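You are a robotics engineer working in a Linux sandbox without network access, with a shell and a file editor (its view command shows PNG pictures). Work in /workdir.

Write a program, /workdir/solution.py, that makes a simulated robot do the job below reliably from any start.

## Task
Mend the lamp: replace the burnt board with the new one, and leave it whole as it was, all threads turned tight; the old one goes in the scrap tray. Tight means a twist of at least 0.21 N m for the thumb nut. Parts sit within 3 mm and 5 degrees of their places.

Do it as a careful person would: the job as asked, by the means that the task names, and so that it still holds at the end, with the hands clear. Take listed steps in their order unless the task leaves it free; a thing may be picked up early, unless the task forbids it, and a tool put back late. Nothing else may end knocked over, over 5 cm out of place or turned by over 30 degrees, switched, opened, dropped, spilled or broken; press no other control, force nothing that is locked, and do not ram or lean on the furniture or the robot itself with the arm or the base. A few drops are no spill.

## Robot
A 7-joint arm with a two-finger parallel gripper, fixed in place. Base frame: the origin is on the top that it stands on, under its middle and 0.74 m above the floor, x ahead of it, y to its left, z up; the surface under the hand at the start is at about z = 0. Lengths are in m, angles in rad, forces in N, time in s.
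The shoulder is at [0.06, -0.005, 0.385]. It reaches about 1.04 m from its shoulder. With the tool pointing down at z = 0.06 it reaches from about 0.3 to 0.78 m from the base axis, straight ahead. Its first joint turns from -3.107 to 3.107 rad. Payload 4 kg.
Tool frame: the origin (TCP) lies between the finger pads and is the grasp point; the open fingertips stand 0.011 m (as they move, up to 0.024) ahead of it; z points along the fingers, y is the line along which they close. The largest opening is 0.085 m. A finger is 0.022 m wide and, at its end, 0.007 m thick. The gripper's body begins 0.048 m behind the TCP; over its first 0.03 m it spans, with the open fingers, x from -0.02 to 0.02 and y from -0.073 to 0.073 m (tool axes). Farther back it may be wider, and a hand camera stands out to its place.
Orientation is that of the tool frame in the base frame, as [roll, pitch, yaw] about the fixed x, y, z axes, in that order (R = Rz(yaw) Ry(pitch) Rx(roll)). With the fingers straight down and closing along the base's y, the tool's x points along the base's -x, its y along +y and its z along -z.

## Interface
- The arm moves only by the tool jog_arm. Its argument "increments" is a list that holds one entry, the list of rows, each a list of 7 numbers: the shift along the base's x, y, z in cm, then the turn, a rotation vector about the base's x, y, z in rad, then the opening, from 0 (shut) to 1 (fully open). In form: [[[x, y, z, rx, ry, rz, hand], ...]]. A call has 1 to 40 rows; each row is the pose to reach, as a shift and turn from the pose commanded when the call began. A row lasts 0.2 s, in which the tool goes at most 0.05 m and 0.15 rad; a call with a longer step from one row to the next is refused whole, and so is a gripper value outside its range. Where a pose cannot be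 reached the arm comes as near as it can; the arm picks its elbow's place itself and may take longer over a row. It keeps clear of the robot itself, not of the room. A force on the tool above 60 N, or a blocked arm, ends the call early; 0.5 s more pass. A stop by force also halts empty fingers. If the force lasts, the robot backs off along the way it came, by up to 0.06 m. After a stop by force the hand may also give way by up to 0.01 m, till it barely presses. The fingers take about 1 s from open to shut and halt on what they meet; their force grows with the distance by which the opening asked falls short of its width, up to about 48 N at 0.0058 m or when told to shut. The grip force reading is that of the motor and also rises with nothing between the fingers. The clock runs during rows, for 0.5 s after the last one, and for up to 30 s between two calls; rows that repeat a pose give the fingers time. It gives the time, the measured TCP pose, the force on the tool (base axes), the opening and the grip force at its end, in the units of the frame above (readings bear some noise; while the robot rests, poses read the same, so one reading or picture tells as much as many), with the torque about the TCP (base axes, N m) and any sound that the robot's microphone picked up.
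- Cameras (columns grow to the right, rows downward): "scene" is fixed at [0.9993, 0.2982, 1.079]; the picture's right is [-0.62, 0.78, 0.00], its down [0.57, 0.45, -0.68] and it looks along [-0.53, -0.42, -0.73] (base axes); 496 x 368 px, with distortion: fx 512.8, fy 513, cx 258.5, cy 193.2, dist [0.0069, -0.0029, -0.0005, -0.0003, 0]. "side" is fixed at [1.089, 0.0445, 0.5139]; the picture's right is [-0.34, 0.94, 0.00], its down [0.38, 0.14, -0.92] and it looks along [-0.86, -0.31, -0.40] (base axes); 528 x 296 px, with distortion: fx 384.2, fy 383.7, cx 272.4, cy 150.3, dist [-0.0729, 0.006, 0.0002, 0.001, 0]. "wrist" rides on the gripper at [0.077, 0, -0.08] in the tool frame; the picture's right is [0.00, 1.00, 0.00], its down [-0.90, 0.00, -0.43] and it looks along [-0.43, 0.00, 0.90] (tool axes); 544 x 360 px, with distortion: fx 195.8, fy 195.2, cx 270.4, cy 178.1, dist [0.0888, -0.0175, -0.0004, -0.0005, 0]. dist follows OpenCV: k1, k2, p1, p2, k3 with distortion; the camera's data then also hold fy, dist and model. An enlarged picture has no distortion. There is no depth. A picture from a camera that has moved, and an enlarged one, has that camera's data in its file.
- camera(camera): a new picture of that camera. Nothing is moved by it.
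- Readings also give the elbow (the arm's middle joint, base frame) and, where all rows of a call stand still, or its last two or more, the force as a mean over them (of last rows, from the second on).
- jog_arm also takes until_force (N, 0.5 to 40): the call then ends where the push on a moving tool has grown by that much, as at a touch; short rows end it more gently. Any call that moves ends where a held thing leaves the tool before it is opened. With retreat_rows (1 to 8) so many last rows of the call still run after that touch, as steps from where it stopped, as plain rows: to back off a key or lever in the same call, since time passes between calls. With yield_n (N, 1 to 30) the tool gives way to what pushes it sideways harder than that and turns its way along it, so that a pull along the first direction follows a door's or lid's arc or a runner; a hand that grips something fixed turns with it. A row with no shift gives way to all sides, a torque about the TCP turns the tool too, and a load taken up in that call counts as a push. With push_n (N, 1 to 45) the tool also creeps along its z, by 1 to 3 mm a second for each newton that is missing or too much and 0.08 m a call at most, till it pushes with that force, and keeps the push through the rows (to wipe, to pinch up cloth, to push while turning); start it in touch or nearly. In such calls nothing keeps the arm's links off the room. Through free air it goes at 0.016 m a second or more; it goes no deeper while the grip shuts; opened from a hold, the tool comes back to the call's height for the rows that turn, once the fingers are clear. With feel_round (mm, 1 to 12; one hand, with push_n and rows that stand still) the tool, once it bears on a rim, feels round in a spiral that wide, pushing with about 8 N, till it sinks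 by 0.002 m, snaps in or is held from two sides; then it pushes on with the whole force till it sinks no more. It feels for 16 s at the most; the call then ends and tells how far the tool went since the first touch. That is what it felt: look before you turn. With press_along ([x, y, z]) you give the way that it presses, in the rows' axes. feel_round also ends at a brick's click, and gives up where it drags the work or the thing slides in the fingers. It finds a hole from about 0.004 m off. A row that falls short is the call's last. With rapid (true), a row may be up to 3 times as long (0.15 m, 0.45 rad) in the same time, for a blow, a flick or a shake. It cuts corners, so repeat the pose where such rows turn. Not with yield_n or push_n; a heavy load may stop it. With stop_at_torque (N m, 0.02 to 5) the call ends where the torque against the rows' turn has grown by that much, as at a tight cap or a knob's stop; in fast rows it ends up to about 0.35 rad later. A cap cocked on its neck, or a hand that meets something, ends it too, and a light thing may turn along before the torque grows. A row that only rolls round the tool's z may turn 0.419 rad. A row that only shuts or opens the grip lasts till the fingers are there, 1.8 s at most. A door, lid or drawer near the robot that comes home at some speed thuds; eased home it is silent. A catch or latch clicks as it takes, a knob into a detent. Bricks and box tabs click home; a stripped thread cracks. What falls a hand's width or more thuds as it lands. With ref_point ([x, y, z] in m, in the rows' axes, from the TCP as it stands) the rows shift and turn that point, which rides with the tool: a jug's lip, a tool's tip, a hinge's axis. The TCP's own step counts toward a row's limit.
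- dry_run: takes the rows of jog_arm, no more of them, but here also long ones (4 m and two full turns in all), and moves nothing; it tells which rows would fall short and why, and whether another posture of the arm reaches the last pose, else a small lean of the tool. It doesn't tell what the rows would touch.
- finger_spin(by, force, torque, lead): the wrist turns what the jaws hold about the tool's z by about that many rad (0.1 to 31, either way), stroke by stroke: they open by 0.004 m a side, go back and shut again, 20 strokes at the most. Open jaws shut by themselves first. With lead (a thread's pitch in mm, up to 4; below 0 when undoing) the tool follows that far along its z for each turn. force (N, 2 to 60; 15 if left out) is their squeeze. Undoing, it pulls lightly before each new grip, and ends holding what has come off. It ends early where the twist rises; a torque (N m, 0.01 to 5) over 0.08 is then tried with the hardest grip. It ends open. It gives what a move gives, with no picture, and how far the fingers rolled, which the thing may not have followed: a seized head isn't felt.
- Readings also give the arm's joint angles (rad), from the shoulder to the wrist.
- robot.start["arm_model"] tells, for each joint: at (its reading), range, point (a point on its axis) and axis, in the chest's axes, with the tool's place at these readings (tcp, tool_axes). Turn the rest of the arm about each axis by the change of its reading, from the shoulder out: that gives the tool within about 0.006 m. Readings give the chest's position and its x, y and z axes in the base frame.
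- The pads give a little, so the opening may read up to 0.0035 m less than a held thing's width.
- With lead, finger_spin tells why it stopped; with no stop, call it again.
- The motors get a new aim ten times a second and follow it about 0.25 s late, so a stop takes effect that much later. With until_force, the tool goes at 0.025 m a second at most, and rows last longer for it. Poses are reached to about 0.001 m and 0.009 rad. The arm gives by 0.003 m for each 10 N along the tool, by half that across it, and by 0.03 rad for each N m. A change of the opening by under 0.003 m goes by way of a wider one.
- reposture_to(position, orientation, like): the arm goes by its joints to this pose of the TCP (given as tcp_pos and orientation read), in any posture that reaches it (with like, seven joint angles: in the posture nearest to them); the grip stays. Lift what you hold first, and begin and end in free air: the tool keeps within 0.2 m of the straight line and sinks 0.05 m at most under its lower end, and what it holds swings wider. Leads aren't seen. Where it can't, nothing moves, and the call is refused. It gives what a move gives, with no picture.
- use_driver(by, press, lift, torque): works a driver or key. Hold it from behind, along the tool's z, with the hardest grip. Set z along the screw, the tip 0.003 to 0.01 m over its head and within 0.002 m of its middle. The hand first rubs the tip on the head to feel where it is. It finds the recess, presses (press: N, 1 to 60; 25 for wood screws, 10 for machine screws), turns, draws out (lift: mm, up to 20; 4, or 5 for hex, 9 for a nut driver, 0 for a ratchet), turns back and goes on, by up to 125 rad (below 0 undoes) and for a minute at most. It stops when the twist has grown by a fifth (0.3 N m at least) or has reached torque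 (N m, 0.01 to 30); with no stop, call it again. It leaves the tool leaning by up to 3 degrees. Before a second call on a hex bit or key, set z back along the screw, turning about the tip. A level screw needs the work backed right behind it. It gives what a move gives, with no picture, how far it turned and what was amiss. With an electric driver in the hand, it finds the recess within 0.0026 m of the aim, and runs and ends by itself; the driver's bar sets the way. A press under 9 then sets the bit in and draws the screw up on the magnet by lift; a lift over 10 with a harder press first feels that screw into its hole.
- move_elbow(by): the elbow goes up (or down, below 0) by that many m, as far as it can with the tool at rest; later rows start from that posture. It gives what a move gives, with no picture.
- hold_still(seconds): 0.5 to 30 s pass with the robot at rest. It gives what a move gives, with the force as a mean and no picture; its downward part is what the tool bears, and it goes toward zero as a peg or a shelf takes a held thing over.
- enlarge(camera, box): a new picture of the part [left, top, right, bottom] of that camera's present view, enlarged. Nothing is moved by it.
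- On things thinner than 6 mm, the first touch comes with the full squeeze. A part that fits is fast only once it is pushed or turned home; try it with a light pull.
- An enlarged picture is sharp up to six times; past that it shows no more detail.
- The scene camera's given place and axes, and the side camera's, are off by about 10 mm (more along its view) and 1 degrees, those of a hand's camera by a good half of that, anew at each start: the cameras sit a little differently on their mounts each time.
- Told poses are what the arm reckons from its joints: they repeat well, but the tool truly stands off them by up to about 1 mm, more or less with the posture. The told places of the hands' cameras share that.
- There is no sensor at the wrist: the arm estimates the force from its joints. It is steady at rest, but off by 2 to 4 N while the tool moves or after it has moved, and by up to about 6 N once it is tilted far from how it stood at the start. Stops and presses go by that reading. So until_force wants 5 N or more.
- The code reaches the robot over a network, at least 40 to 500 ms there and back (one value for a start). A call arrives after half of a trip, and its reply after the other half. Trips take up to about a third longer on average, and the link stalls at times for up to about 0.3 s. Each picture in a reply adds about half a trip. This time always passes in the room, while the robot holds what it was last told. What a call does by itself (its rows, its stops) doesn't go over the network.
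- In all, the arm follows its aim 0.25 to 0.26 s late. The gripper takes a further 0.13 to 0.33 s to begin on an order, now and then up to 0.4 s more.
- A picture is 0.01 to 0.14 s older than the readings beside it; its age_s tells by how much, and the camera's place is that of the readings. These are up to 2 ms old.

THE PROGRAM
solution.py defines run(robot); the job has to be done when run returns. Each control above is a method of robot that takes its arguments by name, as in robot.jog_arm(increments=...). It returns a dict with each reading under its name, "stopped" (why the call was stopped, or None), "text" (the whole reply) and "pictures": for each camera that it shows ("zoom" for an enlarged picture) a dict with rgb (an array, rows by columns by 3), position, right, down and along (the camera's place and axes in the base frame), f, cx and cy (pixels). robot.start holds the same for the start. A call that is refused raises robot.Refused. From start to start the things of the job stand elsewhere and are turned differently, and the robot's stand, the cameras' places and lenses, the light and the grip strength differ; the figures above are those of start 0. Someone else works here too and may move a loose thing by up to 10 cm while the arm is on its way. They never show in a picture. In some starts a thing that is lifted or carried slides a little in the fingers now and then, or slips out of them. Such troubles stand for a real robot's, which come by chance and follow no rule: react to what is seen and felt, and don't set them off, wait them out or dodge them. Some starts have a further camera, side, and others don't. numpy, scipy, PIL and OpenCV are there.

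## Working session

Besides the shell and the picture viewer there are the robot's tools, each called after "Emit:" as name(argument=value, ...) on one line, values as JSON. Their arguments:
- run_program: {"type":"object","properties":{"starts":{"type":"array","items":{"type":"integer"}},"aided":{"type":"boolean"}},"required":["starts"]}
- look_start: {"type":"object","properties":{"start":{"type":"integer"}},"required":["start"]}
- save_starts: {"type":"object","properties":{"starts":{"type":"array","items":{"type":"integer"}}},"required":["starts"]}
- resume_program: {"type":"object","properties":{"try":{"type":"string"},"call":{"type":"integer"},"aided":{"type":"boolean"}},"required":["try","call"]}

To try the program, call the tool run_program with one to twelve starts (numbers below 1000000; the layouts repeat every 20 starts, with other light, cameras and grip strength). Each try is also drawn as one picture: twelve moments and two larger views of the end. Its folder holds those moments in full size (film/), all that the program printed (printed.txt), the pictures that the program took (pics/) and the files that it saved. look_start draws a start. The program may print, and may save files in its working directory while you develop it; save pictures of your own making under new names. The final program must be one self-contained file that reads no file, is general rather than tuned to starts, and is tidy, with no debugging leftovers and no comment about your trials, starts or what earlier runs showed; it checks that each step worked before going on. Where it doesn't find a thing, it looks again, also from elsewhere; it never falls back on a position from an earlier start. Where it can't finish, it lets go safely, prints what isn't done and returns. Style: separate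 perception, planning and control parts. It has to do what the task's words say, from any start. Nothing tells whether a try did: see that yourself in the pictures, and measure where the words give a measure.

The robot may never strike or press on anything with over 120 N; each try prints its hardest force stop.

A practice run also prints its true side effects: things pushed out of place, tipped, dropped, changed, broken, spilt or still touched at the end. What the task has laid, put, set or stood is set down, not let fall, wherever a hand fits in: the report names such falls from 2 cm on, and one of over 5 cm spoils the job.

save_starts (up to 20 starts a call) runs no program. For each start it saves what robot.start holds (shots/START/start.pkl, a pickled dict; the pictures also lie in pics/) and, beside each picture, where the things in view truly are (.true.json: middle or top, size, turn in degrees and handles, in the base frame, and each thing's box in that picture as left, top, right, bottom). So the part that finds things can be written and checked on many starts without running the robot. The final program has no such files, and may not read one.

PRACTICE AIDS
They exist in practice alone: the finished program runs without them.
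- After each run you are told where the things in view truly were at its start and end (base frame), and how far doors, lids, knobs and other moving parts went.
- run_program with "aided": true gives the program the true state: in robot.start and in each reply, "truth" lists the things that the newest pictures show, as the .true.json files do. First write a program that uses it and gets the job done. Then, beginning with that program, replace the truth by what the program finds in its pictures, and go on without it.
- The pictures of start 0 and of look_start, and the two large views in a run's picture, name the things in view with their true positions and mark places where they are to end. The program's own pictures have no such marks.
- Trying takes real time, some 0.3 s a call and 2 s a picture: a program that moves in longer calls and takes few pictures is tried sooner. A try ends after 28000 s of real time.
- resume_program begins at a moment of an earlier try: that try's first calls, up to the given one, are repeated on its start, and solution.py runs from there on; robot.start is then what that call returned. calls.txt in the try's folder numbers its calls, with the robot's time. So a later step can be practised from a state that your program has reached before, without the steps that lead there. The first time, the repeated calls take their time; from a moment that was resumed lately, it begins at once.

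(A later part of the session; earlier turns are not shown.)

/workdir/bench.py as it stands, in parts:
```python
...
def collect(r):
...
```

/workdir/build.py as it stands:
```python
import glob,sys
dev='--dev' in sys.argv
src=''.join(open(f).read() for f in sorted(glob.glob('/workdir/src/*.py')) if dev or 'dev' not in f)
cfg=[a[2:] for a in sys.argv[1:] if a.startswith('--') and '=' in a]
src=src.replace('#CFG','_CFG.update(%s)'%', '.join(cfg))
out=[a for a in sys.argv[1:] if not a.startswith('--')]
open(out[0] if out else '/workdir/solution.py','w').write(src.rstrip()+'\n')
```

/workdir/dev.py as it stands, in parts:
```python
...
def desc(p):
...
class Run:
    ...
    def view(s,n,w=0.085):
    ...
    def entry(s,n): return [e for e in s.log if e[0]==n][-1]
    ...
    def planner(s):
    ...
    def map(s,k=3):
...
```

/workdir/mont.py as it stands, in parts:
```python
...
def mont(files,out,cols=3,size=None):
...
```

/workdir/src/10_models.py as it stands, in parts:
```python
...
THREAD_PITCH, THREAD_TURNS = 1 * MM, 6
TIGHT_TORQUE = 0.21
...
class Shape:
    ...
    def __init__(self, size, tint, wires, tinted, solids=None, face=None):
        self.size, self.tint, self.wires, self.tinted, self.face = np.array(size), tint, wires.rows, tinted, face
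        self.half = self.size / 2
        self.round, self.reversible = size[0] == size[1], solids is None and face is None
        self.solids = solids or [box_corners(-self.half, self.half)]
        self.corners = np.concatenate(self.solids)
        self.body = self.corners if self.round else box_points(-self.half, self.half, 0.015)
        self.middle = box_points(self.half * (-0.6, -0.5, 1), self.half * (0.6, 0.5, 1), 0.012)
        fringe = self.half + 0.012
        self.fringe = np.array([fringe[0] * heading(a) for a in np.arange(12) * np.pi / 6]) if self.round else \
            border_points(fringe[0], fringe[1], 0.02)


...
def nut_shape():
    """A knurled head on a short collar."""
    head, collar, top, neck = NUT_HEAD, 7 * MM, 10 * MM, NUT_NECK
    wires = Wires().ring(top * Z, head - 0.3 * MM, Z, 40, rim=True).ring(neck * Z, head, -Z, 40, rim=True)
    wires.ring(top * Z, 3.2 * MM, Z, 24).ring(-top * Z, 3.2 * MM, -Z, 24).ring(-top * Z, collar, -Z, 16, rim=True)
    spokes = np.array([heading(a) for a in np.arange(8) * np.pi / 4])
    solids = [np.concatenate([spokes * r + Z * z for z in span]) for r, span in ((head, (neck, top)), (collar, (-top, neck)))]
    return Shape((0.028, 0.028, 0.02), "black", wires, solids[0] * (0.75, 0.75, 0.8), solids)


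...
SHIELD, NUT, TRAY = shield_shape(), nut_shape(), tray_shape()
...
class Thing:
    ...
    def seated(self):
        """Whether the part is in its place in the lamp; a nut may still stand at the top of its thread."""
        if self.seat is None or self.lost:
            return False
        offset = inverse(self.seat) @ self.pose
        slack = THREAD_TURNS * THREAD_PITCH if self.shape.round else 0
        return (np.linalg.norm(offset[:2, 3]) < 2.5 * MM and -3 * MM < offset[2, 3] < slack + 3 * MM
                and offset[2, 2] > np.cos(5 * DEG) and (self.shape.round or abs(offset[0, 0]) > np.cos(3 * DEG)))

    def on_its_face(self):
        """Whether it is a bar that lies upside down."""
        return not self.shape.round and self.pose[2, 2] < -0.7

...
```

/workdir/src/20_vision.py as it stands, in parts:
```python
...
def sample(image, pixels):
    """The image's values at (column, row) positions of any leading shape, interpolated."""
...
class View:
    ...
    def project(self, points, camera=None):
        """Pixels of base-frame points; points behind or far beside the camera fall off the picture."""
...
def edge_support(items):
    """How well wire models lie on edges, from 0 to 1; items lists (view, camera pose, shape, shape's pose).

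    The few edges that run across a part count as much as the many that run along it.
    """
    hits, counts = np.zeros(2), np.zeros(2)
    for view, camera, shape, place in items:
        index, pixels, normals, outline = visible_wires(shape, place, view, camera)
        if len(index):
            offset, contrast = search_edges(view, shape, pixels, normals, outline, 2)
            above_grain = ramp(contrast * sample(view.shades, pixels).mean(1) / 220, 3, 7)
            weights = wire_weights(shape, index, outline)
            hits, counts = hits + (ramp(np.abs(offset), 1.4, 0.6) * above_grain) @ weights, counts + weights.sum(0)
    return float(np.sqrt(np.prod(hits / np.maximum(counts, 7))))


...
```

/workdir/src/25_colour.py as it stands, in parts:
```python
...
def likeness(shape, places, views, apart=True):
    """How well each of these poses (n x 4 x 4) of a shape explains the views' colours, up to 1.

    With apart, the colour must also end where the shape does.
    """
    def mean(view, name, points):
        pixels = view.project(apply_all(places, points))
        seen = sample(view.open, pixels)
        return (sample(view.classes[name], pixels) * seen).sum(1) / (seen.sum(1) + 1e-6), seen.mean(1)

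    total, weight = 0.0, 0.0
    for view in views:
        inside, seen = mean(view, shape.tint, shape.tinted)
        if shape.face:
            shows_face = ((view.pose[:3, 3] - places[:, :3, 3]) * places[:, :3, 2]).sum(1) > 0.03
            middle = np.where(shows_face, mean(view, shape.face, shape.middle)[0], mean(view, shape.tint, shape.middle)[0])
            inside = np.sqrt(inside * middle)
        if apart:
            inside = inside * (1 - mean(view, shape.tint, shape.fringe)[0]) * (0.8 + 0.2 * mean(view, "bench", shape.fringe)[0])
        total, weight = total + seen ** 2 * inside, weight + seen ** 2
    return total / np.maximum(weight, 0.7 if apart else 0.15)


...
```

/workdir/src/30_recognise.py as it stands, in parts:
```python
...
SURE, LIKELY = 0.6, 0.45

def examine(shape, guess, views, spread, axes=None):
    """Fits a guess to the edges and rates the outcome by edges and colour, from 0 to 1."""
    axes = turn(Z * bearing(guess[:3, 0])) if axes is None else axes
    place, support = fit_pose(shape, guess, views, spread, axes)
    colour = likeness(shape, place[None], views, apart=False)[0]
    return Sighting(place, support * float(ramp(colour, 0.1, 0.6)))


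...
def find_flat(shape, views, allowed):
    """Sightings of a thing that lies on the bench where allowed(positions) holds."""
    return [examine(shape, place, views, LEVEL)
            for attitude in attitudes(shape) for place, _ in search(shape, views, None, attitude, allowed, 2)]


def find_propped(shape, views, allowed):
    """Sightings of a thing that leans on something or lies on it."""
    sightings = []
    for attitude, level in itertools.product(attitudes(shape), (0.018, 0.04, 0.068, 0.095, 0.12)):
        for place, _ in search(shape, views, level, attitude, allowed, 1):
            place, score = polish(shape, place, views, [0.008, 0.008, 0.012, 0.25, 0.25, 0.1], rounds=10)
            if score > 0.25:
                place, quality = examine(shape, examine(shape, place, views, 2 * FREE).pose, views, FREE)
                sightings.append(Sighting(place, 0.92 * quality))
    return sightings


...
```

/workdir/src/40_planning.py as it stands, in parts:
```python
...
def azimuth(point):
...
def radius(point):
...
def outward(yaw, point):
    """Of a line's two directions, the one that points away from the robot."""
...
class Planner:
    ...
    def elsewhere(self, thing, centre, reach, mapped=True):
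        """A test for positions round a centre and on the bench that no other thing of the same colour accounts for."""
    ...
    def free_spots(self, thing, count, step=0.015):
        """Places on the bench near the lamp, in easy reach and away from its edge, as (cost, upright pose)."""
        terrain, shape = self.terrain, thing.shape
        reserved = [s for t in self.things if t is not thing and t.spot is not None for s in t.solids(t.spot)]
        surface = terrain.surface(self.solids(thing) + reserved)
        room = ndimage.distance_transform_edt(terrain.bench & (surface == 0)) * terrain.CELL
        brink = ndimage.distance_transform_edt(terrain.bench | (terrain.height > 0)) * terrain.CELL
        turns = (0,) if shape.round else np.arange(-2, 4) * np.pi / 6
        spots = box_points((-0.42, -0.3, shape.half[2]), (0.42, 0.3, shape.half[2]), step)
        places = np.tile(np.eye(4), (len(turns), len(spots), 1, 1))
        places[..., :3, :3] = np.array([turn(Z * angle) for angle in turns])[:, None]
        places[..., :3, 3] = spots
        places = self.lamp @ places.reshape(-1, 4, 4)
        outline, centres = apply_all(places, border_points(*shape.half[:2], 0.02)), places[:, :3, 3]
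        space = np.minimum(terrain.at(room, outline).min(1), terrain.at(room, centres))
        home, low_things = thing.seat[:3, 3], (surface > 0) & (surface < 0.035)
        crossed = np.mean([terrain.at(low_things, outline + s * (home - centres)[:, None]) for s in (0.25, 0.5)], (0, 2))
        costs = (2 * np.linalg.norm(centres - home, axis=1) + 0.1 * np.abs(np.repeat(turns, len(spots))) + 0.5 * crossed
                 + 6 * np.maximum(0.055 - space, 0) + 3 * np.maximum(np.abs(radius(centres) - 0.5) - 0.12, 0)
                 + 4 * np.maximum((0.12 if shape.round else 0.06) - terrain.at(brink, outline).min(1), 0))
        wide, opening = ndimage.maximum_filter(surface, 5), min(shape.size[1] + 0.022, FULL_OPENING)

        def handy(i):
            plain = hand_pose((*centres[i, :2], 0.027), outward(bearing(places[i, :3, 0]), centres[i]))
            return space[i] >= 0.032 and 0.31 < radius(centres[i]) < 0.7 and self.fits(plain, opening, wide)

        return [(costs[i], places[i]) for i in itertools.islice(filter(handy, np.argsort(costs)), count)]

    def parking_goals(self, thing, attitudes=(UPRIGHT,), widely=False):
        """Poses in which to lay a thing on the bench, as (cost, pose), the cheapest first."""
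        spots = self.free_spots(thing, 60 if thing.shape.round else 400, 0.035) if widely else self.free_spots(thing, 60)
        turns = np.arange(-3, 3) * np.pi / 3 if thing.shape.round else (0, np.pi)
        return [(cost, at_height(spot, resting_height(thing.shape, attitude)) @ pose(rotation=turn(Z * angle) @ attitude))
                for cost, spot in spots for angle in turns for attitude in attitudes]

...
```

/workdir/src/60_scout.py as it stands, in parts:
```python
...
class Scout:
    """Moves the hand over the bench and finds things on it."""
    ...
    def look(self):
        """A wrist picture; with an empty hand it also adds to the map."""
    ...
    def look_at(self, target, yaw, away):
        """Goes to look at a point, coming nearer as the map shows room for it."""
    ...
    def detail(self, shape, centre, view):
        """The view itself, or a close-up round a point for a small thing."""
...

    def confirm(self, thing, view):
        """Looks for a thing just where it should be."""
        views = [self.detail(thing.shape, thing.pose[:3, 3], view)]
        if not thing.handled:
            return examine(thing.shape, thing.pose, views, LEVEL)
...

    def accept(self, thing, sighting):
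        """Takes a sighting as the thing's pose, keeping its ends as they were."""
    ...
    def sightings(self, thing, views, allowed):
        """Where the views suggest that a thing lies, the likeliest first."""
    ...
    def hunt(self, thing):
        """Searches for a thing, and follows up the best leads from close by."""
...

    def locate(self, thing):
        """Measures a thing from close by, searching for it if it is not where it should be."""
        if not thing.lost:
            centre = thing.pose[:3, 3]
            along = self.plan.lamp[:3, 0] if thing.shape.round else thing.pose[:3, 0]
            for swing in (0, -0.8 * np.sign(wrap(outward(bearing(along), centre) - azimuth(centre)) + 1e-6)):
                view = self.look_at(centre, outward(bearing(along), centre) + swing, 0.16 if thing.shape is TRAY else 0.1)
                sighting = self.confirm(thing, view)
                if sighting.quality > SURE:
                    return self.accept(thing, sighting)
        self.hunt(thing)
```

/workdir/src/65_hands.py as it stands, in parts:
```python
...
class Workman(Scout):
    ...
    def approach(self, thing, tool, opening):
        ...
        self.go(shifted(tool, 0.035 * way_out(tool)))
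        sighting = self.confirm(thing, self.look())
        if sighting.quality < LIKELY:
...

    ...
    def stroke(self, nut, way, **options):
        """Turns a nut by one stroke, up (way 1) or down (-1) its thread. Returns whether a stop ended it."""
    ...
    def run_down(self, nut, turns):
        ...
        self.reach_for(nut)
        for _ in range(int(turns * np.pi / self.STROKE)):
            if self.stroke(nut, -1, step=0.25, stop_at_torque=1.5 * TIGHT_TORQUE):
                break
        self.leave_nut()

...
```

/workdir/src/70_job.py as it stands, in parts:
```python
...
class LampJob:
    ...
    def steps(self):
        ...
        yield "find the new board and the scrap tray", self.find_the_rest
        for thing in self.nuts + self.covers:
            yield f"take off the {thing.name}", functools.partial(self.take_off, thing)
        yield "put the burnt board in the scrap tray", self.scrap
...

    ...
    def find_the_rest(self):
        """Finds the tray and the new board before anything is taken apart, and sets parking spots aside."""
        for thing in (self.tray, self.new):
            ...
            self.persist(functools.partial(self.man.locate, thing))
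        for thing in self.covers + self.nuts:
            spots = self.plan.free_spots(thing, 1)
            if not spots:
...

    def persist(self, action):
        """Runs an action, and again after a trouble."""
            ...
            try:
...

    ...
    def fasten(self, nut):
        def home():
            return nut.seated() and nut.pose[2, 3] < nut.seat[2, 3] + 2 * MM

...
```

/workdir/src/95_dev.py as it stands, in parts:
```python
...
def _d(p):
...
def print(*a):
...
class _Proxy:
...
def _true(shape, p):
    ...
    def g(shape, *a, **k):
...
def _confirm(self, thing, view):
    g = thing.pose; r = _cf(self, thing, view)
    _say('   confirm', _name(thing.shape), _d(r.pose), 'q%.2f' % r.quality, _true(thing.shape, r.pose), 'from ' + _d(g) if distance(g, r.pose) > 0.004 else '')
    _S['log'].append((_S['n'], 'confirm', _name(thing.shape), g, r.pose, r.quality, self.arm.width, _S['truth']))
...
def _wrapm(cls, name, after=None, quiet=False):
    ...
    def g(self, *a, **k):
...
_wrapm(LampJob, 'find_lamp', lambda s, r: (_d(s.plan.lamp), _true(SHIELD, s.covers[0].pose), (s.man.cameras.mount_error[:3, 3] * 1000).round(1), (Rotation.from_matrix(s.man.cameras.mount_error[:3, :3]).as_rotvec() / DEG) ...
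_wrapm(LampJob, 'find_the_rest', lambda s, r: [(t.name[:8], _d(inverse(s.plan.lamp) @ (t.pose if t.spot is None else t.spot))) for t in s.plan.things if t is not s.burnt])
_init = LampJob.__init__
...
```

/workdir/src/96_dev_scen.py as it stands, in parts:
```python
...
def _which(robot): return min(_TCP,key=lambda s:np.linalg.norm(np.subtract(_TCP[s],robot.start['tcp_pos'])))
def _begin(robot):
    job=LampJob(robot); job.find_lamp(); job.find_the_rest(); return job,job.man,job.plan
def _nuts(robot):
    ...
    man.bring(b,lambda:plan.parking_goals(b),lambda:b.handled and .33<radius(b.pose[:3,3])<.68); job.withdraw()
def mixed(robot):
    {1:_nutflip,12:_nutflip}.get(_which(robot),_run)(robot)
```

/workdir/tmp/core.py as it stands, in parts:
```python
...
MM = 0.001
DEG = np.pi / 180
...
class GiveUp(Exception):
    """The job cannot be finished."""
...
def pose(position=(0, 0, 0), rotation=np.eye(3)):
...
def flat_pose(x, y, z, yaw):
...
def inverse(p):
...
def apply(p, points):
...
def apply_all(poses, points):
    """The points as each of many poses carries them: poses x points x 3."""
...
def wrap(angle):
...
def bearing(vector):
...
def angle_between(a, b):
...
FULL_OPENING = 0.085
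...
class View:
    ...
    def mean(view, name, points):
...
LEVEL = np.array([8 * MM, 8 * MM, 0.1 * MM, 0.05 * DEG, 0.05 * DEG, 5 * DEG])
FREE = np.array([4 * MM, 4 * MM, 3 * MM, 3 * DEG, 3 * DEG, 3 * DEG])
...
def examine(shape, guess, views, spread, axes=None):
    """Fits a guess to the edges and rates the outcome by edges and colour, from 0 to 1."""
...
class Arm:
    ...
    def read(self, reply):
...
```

View /workdir/tmp/m.png

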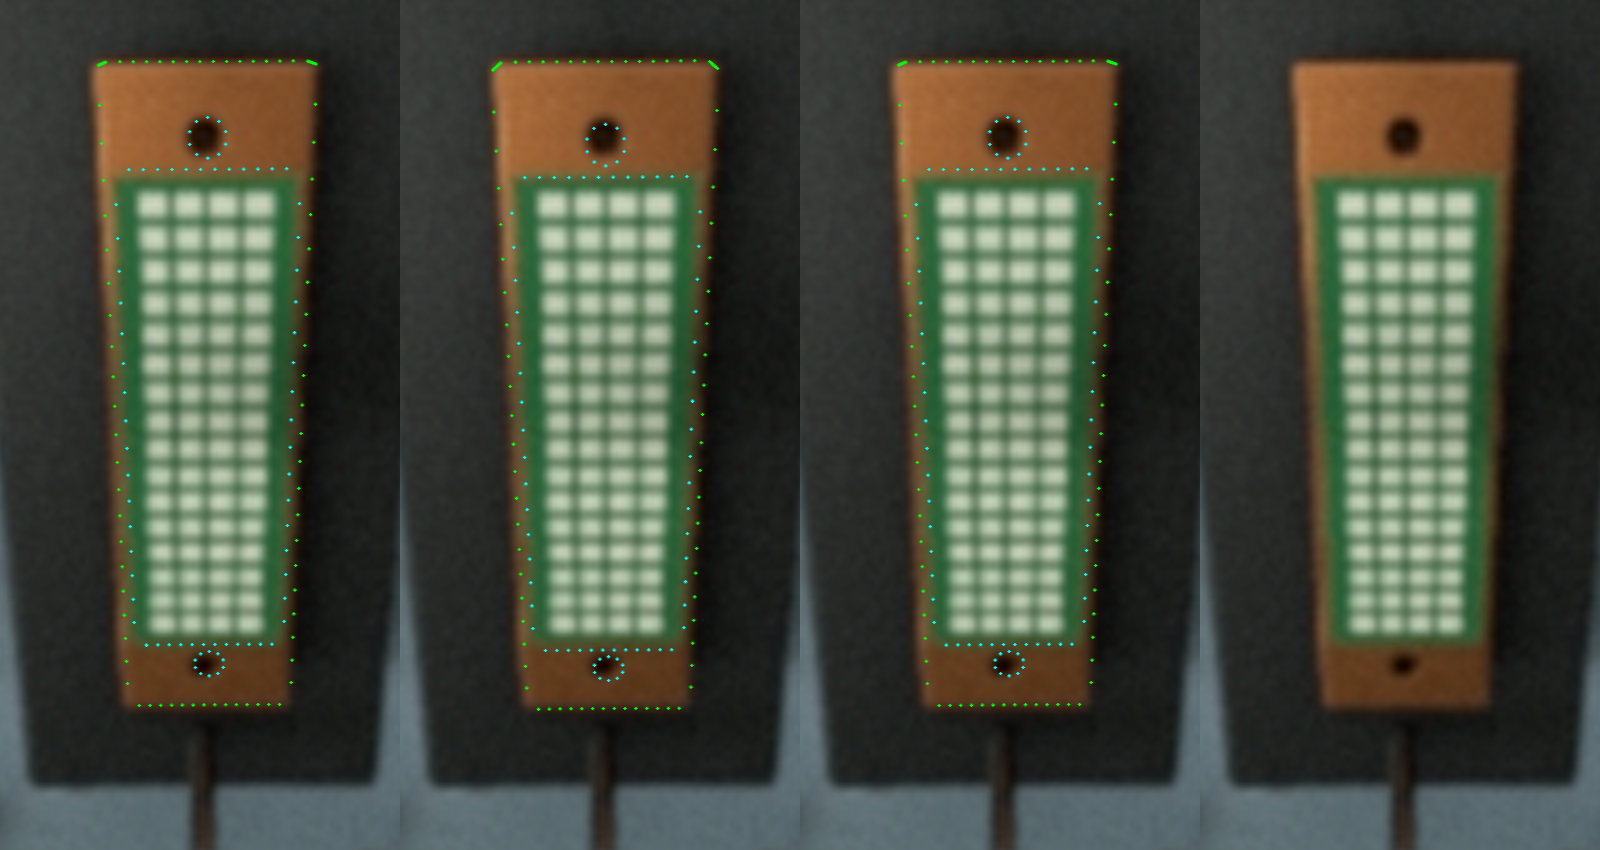

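```bash
cd /workdir && cat > bench2.py <<'E'
from dev import *
import multiprocessing as mp
from bench import collect
def work(r):
    R,items=collect(r); res=[]
    for e,t in items:
        if e[1]!='confirm': continue
        sh=getattr(core,e[2]); v=R.view(e[0],e[6]); g=flat_pose(*e[4][:2,3],t['centre'][2],bearing(e[4][:3,0]))
        row=[r,e[2]]
        for k in range(3):
            v.shades=[220*np.sqrt(v.rgb/128+0.08),v.rgb*0.85+110,(v.rgb/128)**1.5*85+135][k].astype(np.float32)
            a=examine(sh,g,[v],LEVEL); b=examine(sh,g,[v],FREE)
            row+=[a.quality,b.quality-a.quality,(b.pose[2,3]-g[2,3])*1000,angle_between(b.pose[:3,2],Z)/DEG,np.linalg.norm(a.pose[:2,3]-t['centre'][:2])*1000]
        res.append(row)
    return res
if __name__=='__main__':
    runs=['019_start%d'%s for s in (20,21,23,24,25,27,30,31,33,36)]
    with mp.Pool(2) as p: res=sum(p.map(work,runs),[])
    for key in sorted({r[1] for r in res}):
        a=np.array([r[2:] for r in res if r[1]==key]).reshape(-1,3,5)
        for k in range(3):
            b=a[:,k]; print('%-12s v%d n%3d q min/10/50 %s gain max %.2f dz %.2f+-%.2f max %.1f tilt90 %.1f xy 50/90/max %s'%(key,k,len(b),np.percentile(b[:,0],[0,10,50]).round(2),b[:,1].max(),b[:,2].mean(),b[:,2].std(),abs(b[:,2]).max(),np.percentile(b[:,3],90),np.percentile(b[:,4],[50,90,100]).round(1)))
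E
time python3 bench2.py
```

```text
BURNT_BOARD  v0 n 30 q min/10/50 [0.61 0.7  0.83] gain max 0.11 dz -0.72+-1.05 max 3.4 tilt90 1.2 xy 50/90/max [1.2 1.9 3. ]
BURNT_BOARD  v1 n 30 q min/10/50 [0.5  0.64 0.78] gain max 0.17 dz -0.90+-0.99 max 3.4 tilt90 1.3 xy 50/90/max [ 1.3  2.1 16.1]
BURNT_BOARD  v2 n 30 q min/10/50 [0.35 0.51 0.73] gain max 0.23 dz -2.29+-2.65 max 10.9 tilt90 3.3 xy 50/90/max [ 1.4  2.5 29.3]
NEW_BOARD    v0 n 54 q min/10/50 [0.63 0.71 0.9 ] gain max 0.19 dz -0.16+-1.41 max 3.4 tilt90 2.0 xy 50/90/max [1.  1.9 3.4]
NEW_BOARD    v1 n 54 q min/10/50 [0.64 0.84 0.92] gain max 0.16 dz -0.64+-1.31 max 4.7 tilt90 1.8 xy 50/90/max [1.1 1.9 3.8]
NEW_BOARD    v2 n 54 q min/10/50 [0.66 0.8  0.91] gain max 0.15 dz -1.09+-1.87 max 9.3 tilt90 4.7 xy 50/90/max [1.2 2.  4. ]
NUT          v0 n103 q min/10/50 [0.4  0.79 0.89] gain max 0.14 dz 0.95+-0.62 max 3.4 tilt90 2.5 xy 50/90/max [1.  1.6 2.1]
NUT          v1 n103 q min/10/50 [0.4  0.78 0.87] gain max 0.11 dz 1.14+-0.61 max 3.9 tilt90 2.7 xy 50/90/max [1.  1.6 2. ]
NUT          v2 n103 q min/10/50 [0.4  0.75 0.84] gain max 0.14 dz 1.37+-0.70 max 4.1 tilt90 3.7 xy 50/90/max [1.  1.6 2. ]
REFLECTOR    v0 n 60 q min/10/50 [0.71 0.78 0.89] gain max 0.21 dz 0.19+-1.53 max 3.6 tilt90 1.5 xy 50/90/max [0.8 1.5 2. ]
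REFLECTOR    v1 n 60 q min/10/50 [0.73 0.8  0.9 ] gain max 0.13 dz 0.05+-1.42 max 4.8 tilt90 1.3 xy 50/90/max [0.8 1.4 1.9]
REFLECTOR    v2 n 60 q min/10/50 [0.75 0.82 0.91] gain max 0.13 dz -0.05+-1.15 max 2.8 tilt90 1.1 xy 50/90/max [0.9 1.4 1.9]
SHIELD       v0 n 59 q min/10/50 [0.82 0.9  0.96] gain max 0.12 dz -0.43+-0.75 max 2.3 tilt90 1.0 xy 50/90/max [0.7 1.2 1.7]
SHIELD       v1 n 59 q min/10/50 [0.88 0.95 0.97] gain max 0.04 dz -0.16+-0.64 max 2.3 tilt90 0.9 xy 50/90/max [0.6 1.1 1.8]
SHIELD       v2 n 59 q min/10/50 [0.9  0.94 0.97] gain max 0.07 dz -0.19+-0.54 max 2.0 tilt90 0.7 xy 50/90/max [0.6 1.1 1.8]
WINDOW       v0 n 61 q min/10/50 [0.84 0.9  0.95] gain max 0.07 dz 0.22+-0.73 max 2.2 tilt90 0.8 xy 50/90/max [0.6 1.6 2. ]
WINDOW       v1 n 61 q min/10/50 [0.75 0.91 0.95] gain max 0.06 dz -0.05+-0.60 max 1.7 tilt90 0.8 xy 50/90/max [0.6 1.7 2.1]
WINDOW       v2 n 61 q min/10/50 [0.72 0.87 0.94] gain max 0.08 dz -0.13+-0.56 max 1.6 tilt90 0.8 xy 50/90/max [0.7 1.8 2.2]
real	0m51.933s
user	1m25.268s
sys	0m6.250s
```

```bash
cd /workdir && python3 - <<'E'
p='src/40_planning.py'; s=open(p).read()
s=s.replace('''min(shape.size[1] + 0.022, FULL_OPENING)

        def handy(i):''','''shape.size[1] + 0.012

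        def handy(i):''')
s=s.replace("return space[i] >= 0.032 and 0.31 < radius(centres[i]) < 0.7 and","return space[i] >= 0.025 and 0.29 < radius(centres[i]) < 0.74 and")
s=s.replace("+ 6 * np.maximum(0.055 - space, 0) + 3 *","+ 6 * np.maximum(0.055 - space, 0) + 30 * np.maximum(0.035 - space, 0) + 3 *")
open(p,'w').write(s)
E
cat > t17.py <<'E'
from dev import *
ims=[]
for r in sys.argv[1:]:
    R=Run(r); P=R.planner(); T={t.name:t for t in P.things}
    for t in P.things:
        t.spot=None
        if t.seat is not None and t.name!='new board': t.pose=t.seat
    first=[e for e in R.log if e[2]=='NEW_BOARD' and e[1]=='confirm']
    if first: T['new board'].pose=first[0][4]
    out=[]
    for n in ('shield','window','reflector','first thumb nut','second thumb nut'):
        sp=P.free_spots(T[n],1); T[n].spot=sp[0][1] if sp else None
        out.append(None if not sp else (np.round((inverse(P.lamp)@sp[0][1])[:2,3]*1000).astype(int).tolist(),round(sp[0][0],2),round(radius(sp[0][1][:3,3]),2)))
    print(r,out)
    for t in P.things:
        if t.spot is not None: t.pose=t.spot
    R.planner=lambda:P; ims.append(R.map(2))
mont(ims,'tmp/m.png',min(3,len(ims)),(620,474))
E
python3 t17.py 019_start32 019_start30 019_start25 019_start21 019_start23 019_start36
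```

```text
019_start32 [([0, -135], np.float64(0.32), np.float64(0.53)), ([-75, -225], np.float64(0.86), np.float64(0.53)), ([-240, -180], np.float64(1.25), np.float64(0.4)), ([195, -45], np.float64(0.49), np.float64(0.67)), ([225, 45], np.float64(0.89), np.float64(0.67))]
019_start30 [([0, -135], np.float64(0.32), np.float64(0.53)), ([150, 105], np.float64(0.52), np.float64(0.59)), ([-225, -135], np.float64(0.72), np.float64(0.37)), ([210, 0], np.float64(0.48), np.float64(0.67)), ([-165, -195], np.float64(0.69), np.float64(0.45))]
019_start25 [([0, 135], np.float64(0.32), np.float64(0.51)), ([-210, -165], np.float64(0.67), np.float64(0.43)), ([75, 225], np.float64(0.85), np.float64(0.59)), ([165, 75], np.float64(0.53), np.float64(0.68)), ([-165, 90], np.float64(0.47), np.float64(0.35))]
019_start21 [([0, 135], np.float64(0.32), np.float64(0.51)), ([0, -135], np.float64(0.32), np.float64(0.46)), ([90, -225], np.float64(0.82), np.float64(0.56)), ([165, 75], np.float64(0.4), np.float64(0.64)), ([-180, 120], np.float64(0.48), np.float64(0.34))]
019_start23 [([-30, 120], np.float64(0.36), np.float64(0.4)), ([90, -120], np.float64(0.38), np.float64(0.39)), ([210, 75], np.float64(0.68), np.float64(0.56)), ([135, 120], np.float64(0.45), np.float64(0.52)), ([-225, 180], np.float64(0.52), np.float64(0.37))]
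019_start36 [([0, -135], np.float64(0.32), np.float64(0.46)), ([0, 120], np.float64(0.33), np.float64(0.55)), ([60, -225], np.float64(0.85), np.float64(0.52)), ([165, 75], np.float64(0.49), np.float64(0.67)), ([-150, 90], np.float64(0.42), np.float64(0.41))]
```

View /workdir/tmp/m.png

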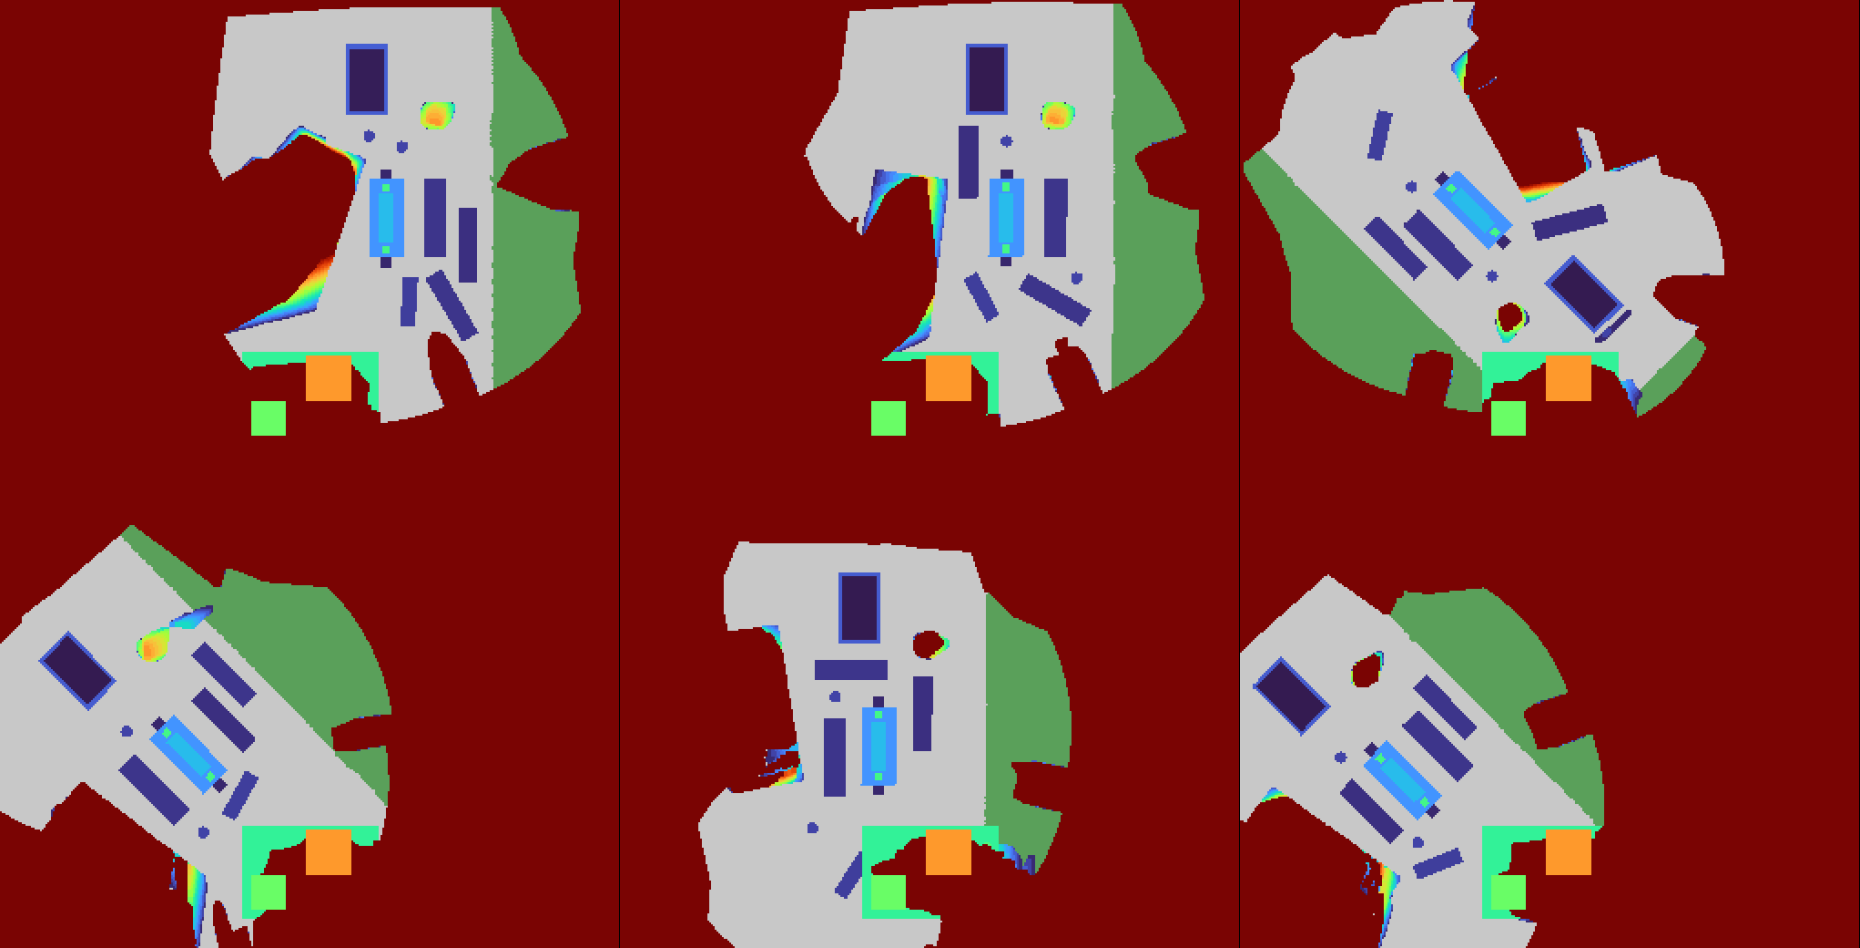

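```bash
cd /workdir && python3 - <<'E'
def sub(p,a,b,n=1):
    s=open(p).read(); assert s.count(a)>=1,(p,a); open(p,'w').write(s.replace(a,b))
p='src/10_models.py'; s=open(p).read()
old=s[s.index('        offset = inverse(self.seat) @ self.pose'):s.index('    def on_its_face')]
sub(p,old,'''        offset = inverse(self.seat) @ self.pose
        if self.shape.round:
            return (np.linalg.norm(offset[:2, 3]) < 6 * MM and offset[2, 2] > np.cos(20 * DEG)
                    and -4 * MM < offset[2, 3] < THREAD_TURNS * THREAD_PITCH + 3.5 * MM)
        hole = 0.85 * self.shape.half * X
        return np.abs(np.abs(apply(offset, [hole, -hole])) - hole).max() < 5 * MM and offset[2, 2] > np.cos(8 * DEG)

''')
sub(p,"for a in np.arange(8) * np.pi / 4])","for a in np.arange(12) * np.pi / 6])")
sub('src/20_vision.py',"hits / np.maximum(counts, 7)","hits / np.maximum(counts, 4)")
p='src/25_colour.py'; s=open(p).read()
old=s[s.index('    def mean(view, name, points):'):s.index('        total, weight = total + seen')]
sub(p,old,'''    def mean(view, name, points):
        pixels = view.project(points)
        seen = sample(view.open, pixels)
        return (sample(view.classes[name], pixels) * seen).sum(1) / (seen.sum(1) + 1e-6), seen.mean(1)

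    tinted, middle = apply_all(places, shape.tinted), apply_all(places, shape.middle)
    fringe = places[:, None, :3, 3] + shape.fringe if shape.round else apply_all(places, shape.fringe)
    total, weight = 0.0, 0.0
    for view in views:
        inside, seen = mean(view, shape.tint, tinted)
        if shape.face:
            shows_face = ((view.pose[:3, 3] - places[:, :3, 3]) * places[:, :3, 2]).sum(1) > 0.03
            top = np.where(shows_face, mean(view, shape.face, middle)[0], mean(view, shape.tint, middle)[0])
            inside = np.sqrt(inside * top)
        if apart:
            inside = inside * (1 - mean(view, shape.tint, fringe)[0]) * (0.8 + 0.2 * mean(view, "bench", fringe)[0])
''')
p='src/30_recognise.py'
sub(p,'''def examine(shape, guess, views, spread, axes=None):''','''def examine(shape, guess, views, spread, axes=None, apart=False):''')
sub(p,"views, apart=False)[0]\n    return Sighting","views, apart)[0]\n    return Sighting")
sub(p,"    return [examine(shape, place, views, LEVEL)\n","    return [examine(shape, place, views, LEVEL, apart=shape.round)\n")
sub(p,'''                place, quality = examine(shape, examine(shape, place, views, 2 * FREE).pose, views, FREE)
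''','''                place = examine(shape, place, views, 2 * FREE).pose
                place, quality = examine(shape, place, views, FREE, apart=shape.round)
''')
p='src/60_scout.py'
sub(p,'''    def confirm(self, thing, view):
        """Looks for a thing just where it should be."""
        views = [self.detail(thing.shape, thing.pose[:3, 3], view)]
''','''    def confirm(self, thing, views):
        """Looks for a thing just where it should be."""
''')
s=open(p).read()
old=s[s.index('    def locate(self'):]
sub(p,old,'''    def locate(self, thing):
        """Measures a thing from close by, searching for it if it is not where it should be.

        A second view is added unless the first one clearly shows it at the height expected.
        """
        if not thing.lost:
            centre, views = thing.pose[:3, 3], []
            yaw = outward(bearing(self.plan.lamp[:3, 0] if thing.shape.round else thing.pose[:3, 0]), centre)
            for swing in (0, -0.9 if wrap(yaw - azimuth(centre)) > 0 else 0.9):
                view = self.look_at(centre, yaw + swing, 0.16 if thing.shape is TRAY else 0.1)
                views.append(self.detail(thing.shape, centre, view))
                sighting = self.confirm(thing, views)
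                if sighting.quality > SURE and (swing or abs(sighting.pose[2, 3] - centre[2]) < 1.5 * MM):
                    return self.accept(thing, sighting)
        self.hunt(thing)


''')
p='src/65_hands.py'
sub(p,"sighting = self.confirm(thing, self.look())","sighting = self.confirm(thing, [self.detail(thing.shape, thing.pose[:3, 3], self.look())])")
sub(p,'''        for _ in range(int(turns * np.pi / self.STROKE)):
            if self.stroke(nut, -1, step=0.25, stop_at_torque=1.5 * TIGHT_TORQUE):
                break
''','''        last_stroke_from = max(nut.pose[2, 3] - turns * THREAD_PITCH, nut.seat[2, 3]) + self.STROKE / np.pi * THREAD_PITCH
        for _ in range(2 * THREAD_TURNS):
            if nut.pose[2, 3] > last_stroke_from:
                self.stroke(nut, -1, step=0.25, stop_at_torque=1.5 * TIGHT_TORQUE)
''')
p='src/70_job.py'
sub(p,"nut.seat[2, 3] + 2 * MM","nut.seat[2, 3] + 2.5 * MM")
sub(p,'''        """Finds the tray and the new board before anything is taken apart, and sets parking spots aside."""''','''        """Finds the tray and the new board before anything is taken apart."""''')
s=open(p).read()
old=s[s.index('        for thing in self.covers + self.nuts:\n            spots'):s.index('    def persist(')]
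sub(p,old,'''
    def make_room(self):
        """Sets a parking spot aside for each part, mapping more of the bench till there is one for all."""
        for station in apply(self.plan.lamp, [(x, y, 0) for x in (-0.25, 0.25) for y in (-0.15, 0.15)]):
            if self.plan.reserve_spots(self.covers + self.nuts):
                return
            for swing in (-1.2, 1.2):
                with contextlib.suppress(Trouble):
                    self.man.look_at(station, azimuth(station) + swing, 0.25)
        if not self.plan.reserve_spots(self.covers + self.nuts):
            raise GiveUp("there is no room to lay the parts down")

''')
sub(p,'''        for thing in self.nuts + self.covers:
            yield f"take off''','''        yield "find room for the parts", self.make_room
        for thing in self.nuts + self.covers:
            yield f"take off''')
sub('src/40_planning.py','''    def parking_goals(self''','''    def reserve_spots(self, things):
        """Gives each thing a parking spot of its own. Returns whether there was room for all."""
        for thing in things:
            thing.spot = None
        for thing in things:
            thing.spot = next((spot for _, spot in self.free_spots(thing, 1)), None)
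        return all(thing.spot is not None for thing in things)

    def parking_goals(self''')
p='src/95_dev.py'
sub(p,"_wrapm(LampJob, 'find_the_rest',","_wrapm(LampJob, 'make_room',")
sub(p,"r.quality, _true(thing.shape, r.pose), 'from ' + _d(g) if","r.quality, len(view), _true(thing.shape, r.pose), 'from ' + _d(g) if")
p='src/96_dev_scen.py'; s=open(p).read()
s=s[s.index('def _begin'):s.index('def mixed')].replace("job.find_the_rest();","job.find_the_rest(); job.make_room();")
open(p,'w').write('\n\n'+s)
E
cat > t18.py <<'E'
from dev import *
# replay sightings: t18.py run:call ...
for a in sys.argv[1:]:
    r,n=a.split(':'); n=int(n); R=Run(r); e=R.entry(n); info=e[3]; P=R.planner(); T={t.name:t for t in P.things}
    for nm,p,lost in info['things']: T[nm].pose,T[nm].lost=p,lost
    th=T[info['name']]; th.handled=True
    rows=[l.split() for l in open(R.dir+'/calls.txt') if l.split()[-1] in('camera','enlarge') and int(l.split()[0])<=n]
    kind=rows[-1][-1]; calls=[int(x[0]) for x in rows if x[-1]==kind][-info['views']:]
    S=Scout.__new__(Scout); S.plan=P; views=[R.view(c) for c in calls]; t=time.time()
    f=S.sightings(th,views,P.elsewhere(th,e[4][:3,3],0.1 if kind=='enlarge' else 0.6))
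    print(a,'%.0fs'%(time.time()-t),[(desc(p),round(q,2)) for p,q in f[:5]])
E
python3 t18.py 019_start38:165 019_start38:177 019_start23:135 019_start23:147 019_start31:160 019_start31:171
```

```text
019_start38:165 11s [('p=[ 696.47 -184.98   13.85] yaw=-121.14 tilt=90.00', 0.83), ('p=[ 695.69 -184.6    11.06] yaw=-119.12 tilt=85.42', 0.83), ('p=[ 695.56 -184.67   10.93] yaw=-119.00 tilt=84.93', 0.82), ('p=[ 695.73 -184.82   11.89] yaw=-124.62 tilt=49.00', 0.6), ('p=[205.67 -66.59  11.9 ] yaw=-109.20 tilt=49.00', 0.53)]
019_start38:177 13s [('p=[204.32 -56.25  13.55] yaw=-103.75 tilt=76.99', 0.5), ('p=[201.97 -55.4   11.89] yaw=-74.56 tilt=49.00', 0.47), ('p=[203.8  -64.05  16.36] yaw=-98.44 tilt=79.27', 0.46), ('p=[202.71 -51.12  13.86] yaw=-94.12 tilt=90.01', 0.4), ('p=[193.98 -71.89  13.85] yaw=-134.62 tilt=90.00', 0.4)]
019_start23:135 2s [('p=[515.37 304.03  10.01] yaw=-48.81 tilt=0.00', 0.97), ('p=[512.71 304.04  11.9 ] yaw=94.53 tilt=49.00', 0.79), ('p=[514.95 303.67  10.01] yaw=-115.18 tilt=180.00', 0.58), ('p=[519.54 310.72  13.85] yaw=139.43 tilt=90.04', 0.43), ('p=[427.68 433.08  12.02] yaw=-159.19 tilt=49.00', 0.2)]
019_start23:147 2s [('p=[515.05 303.53  10.01] yaw=170.01 tilt=0.00', 0.86), ('p=[516.04 301.04  11.89] yaw=-161.63 tilt=49.00', 0.7), ('p=[514.41 306.09  11.9 ] yaw=16.46 tilt=49.00', 0.65), ('p=[517.87 305.44  13.85] yaw=-57.72 tilt=90.00', 0.65), ('p=[512.16 301.52  10.09] yaw=118.30 tilt=179.96', 0.62)]
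019_start31:160 9s [('p=[363.97 186.87 114.02] yaw=-0.54 tilt=2.00', 0.86), ('p=[362.68 185.73 122.12] yaw=-142.49 tilt=154.40', 0.61), ('p=[362.31 185.44 122.1 ] yaw=149.31 tilt=144.64', 0.55), ('p=[363.43 184.13 120.32] yaw=166.42 tilt=125.08', 0.53), ('p=[329.36 440.01  10.  ] yaw=-40.01 tilt=0.00', 0.37)]
019_start31:171 10s [('p=[364.16 186.75 115.12] yaw=-0.53 tilt=1.43', 0.9), ('p=[364.04 186.66 115.26] yaw=159.46 tilt=3.98', 0.83), ('p=[364.06 186.73 115.19] yaw=-81.37 tilt=3.24', 0.83), ('p=[364.22 186.72 115.13] yaw=-72.89 tilt=0.49', 0.82), ('p=[364.61 186.85 122.22] yaw=43.75 tilt=175.04', 0.64)]
```

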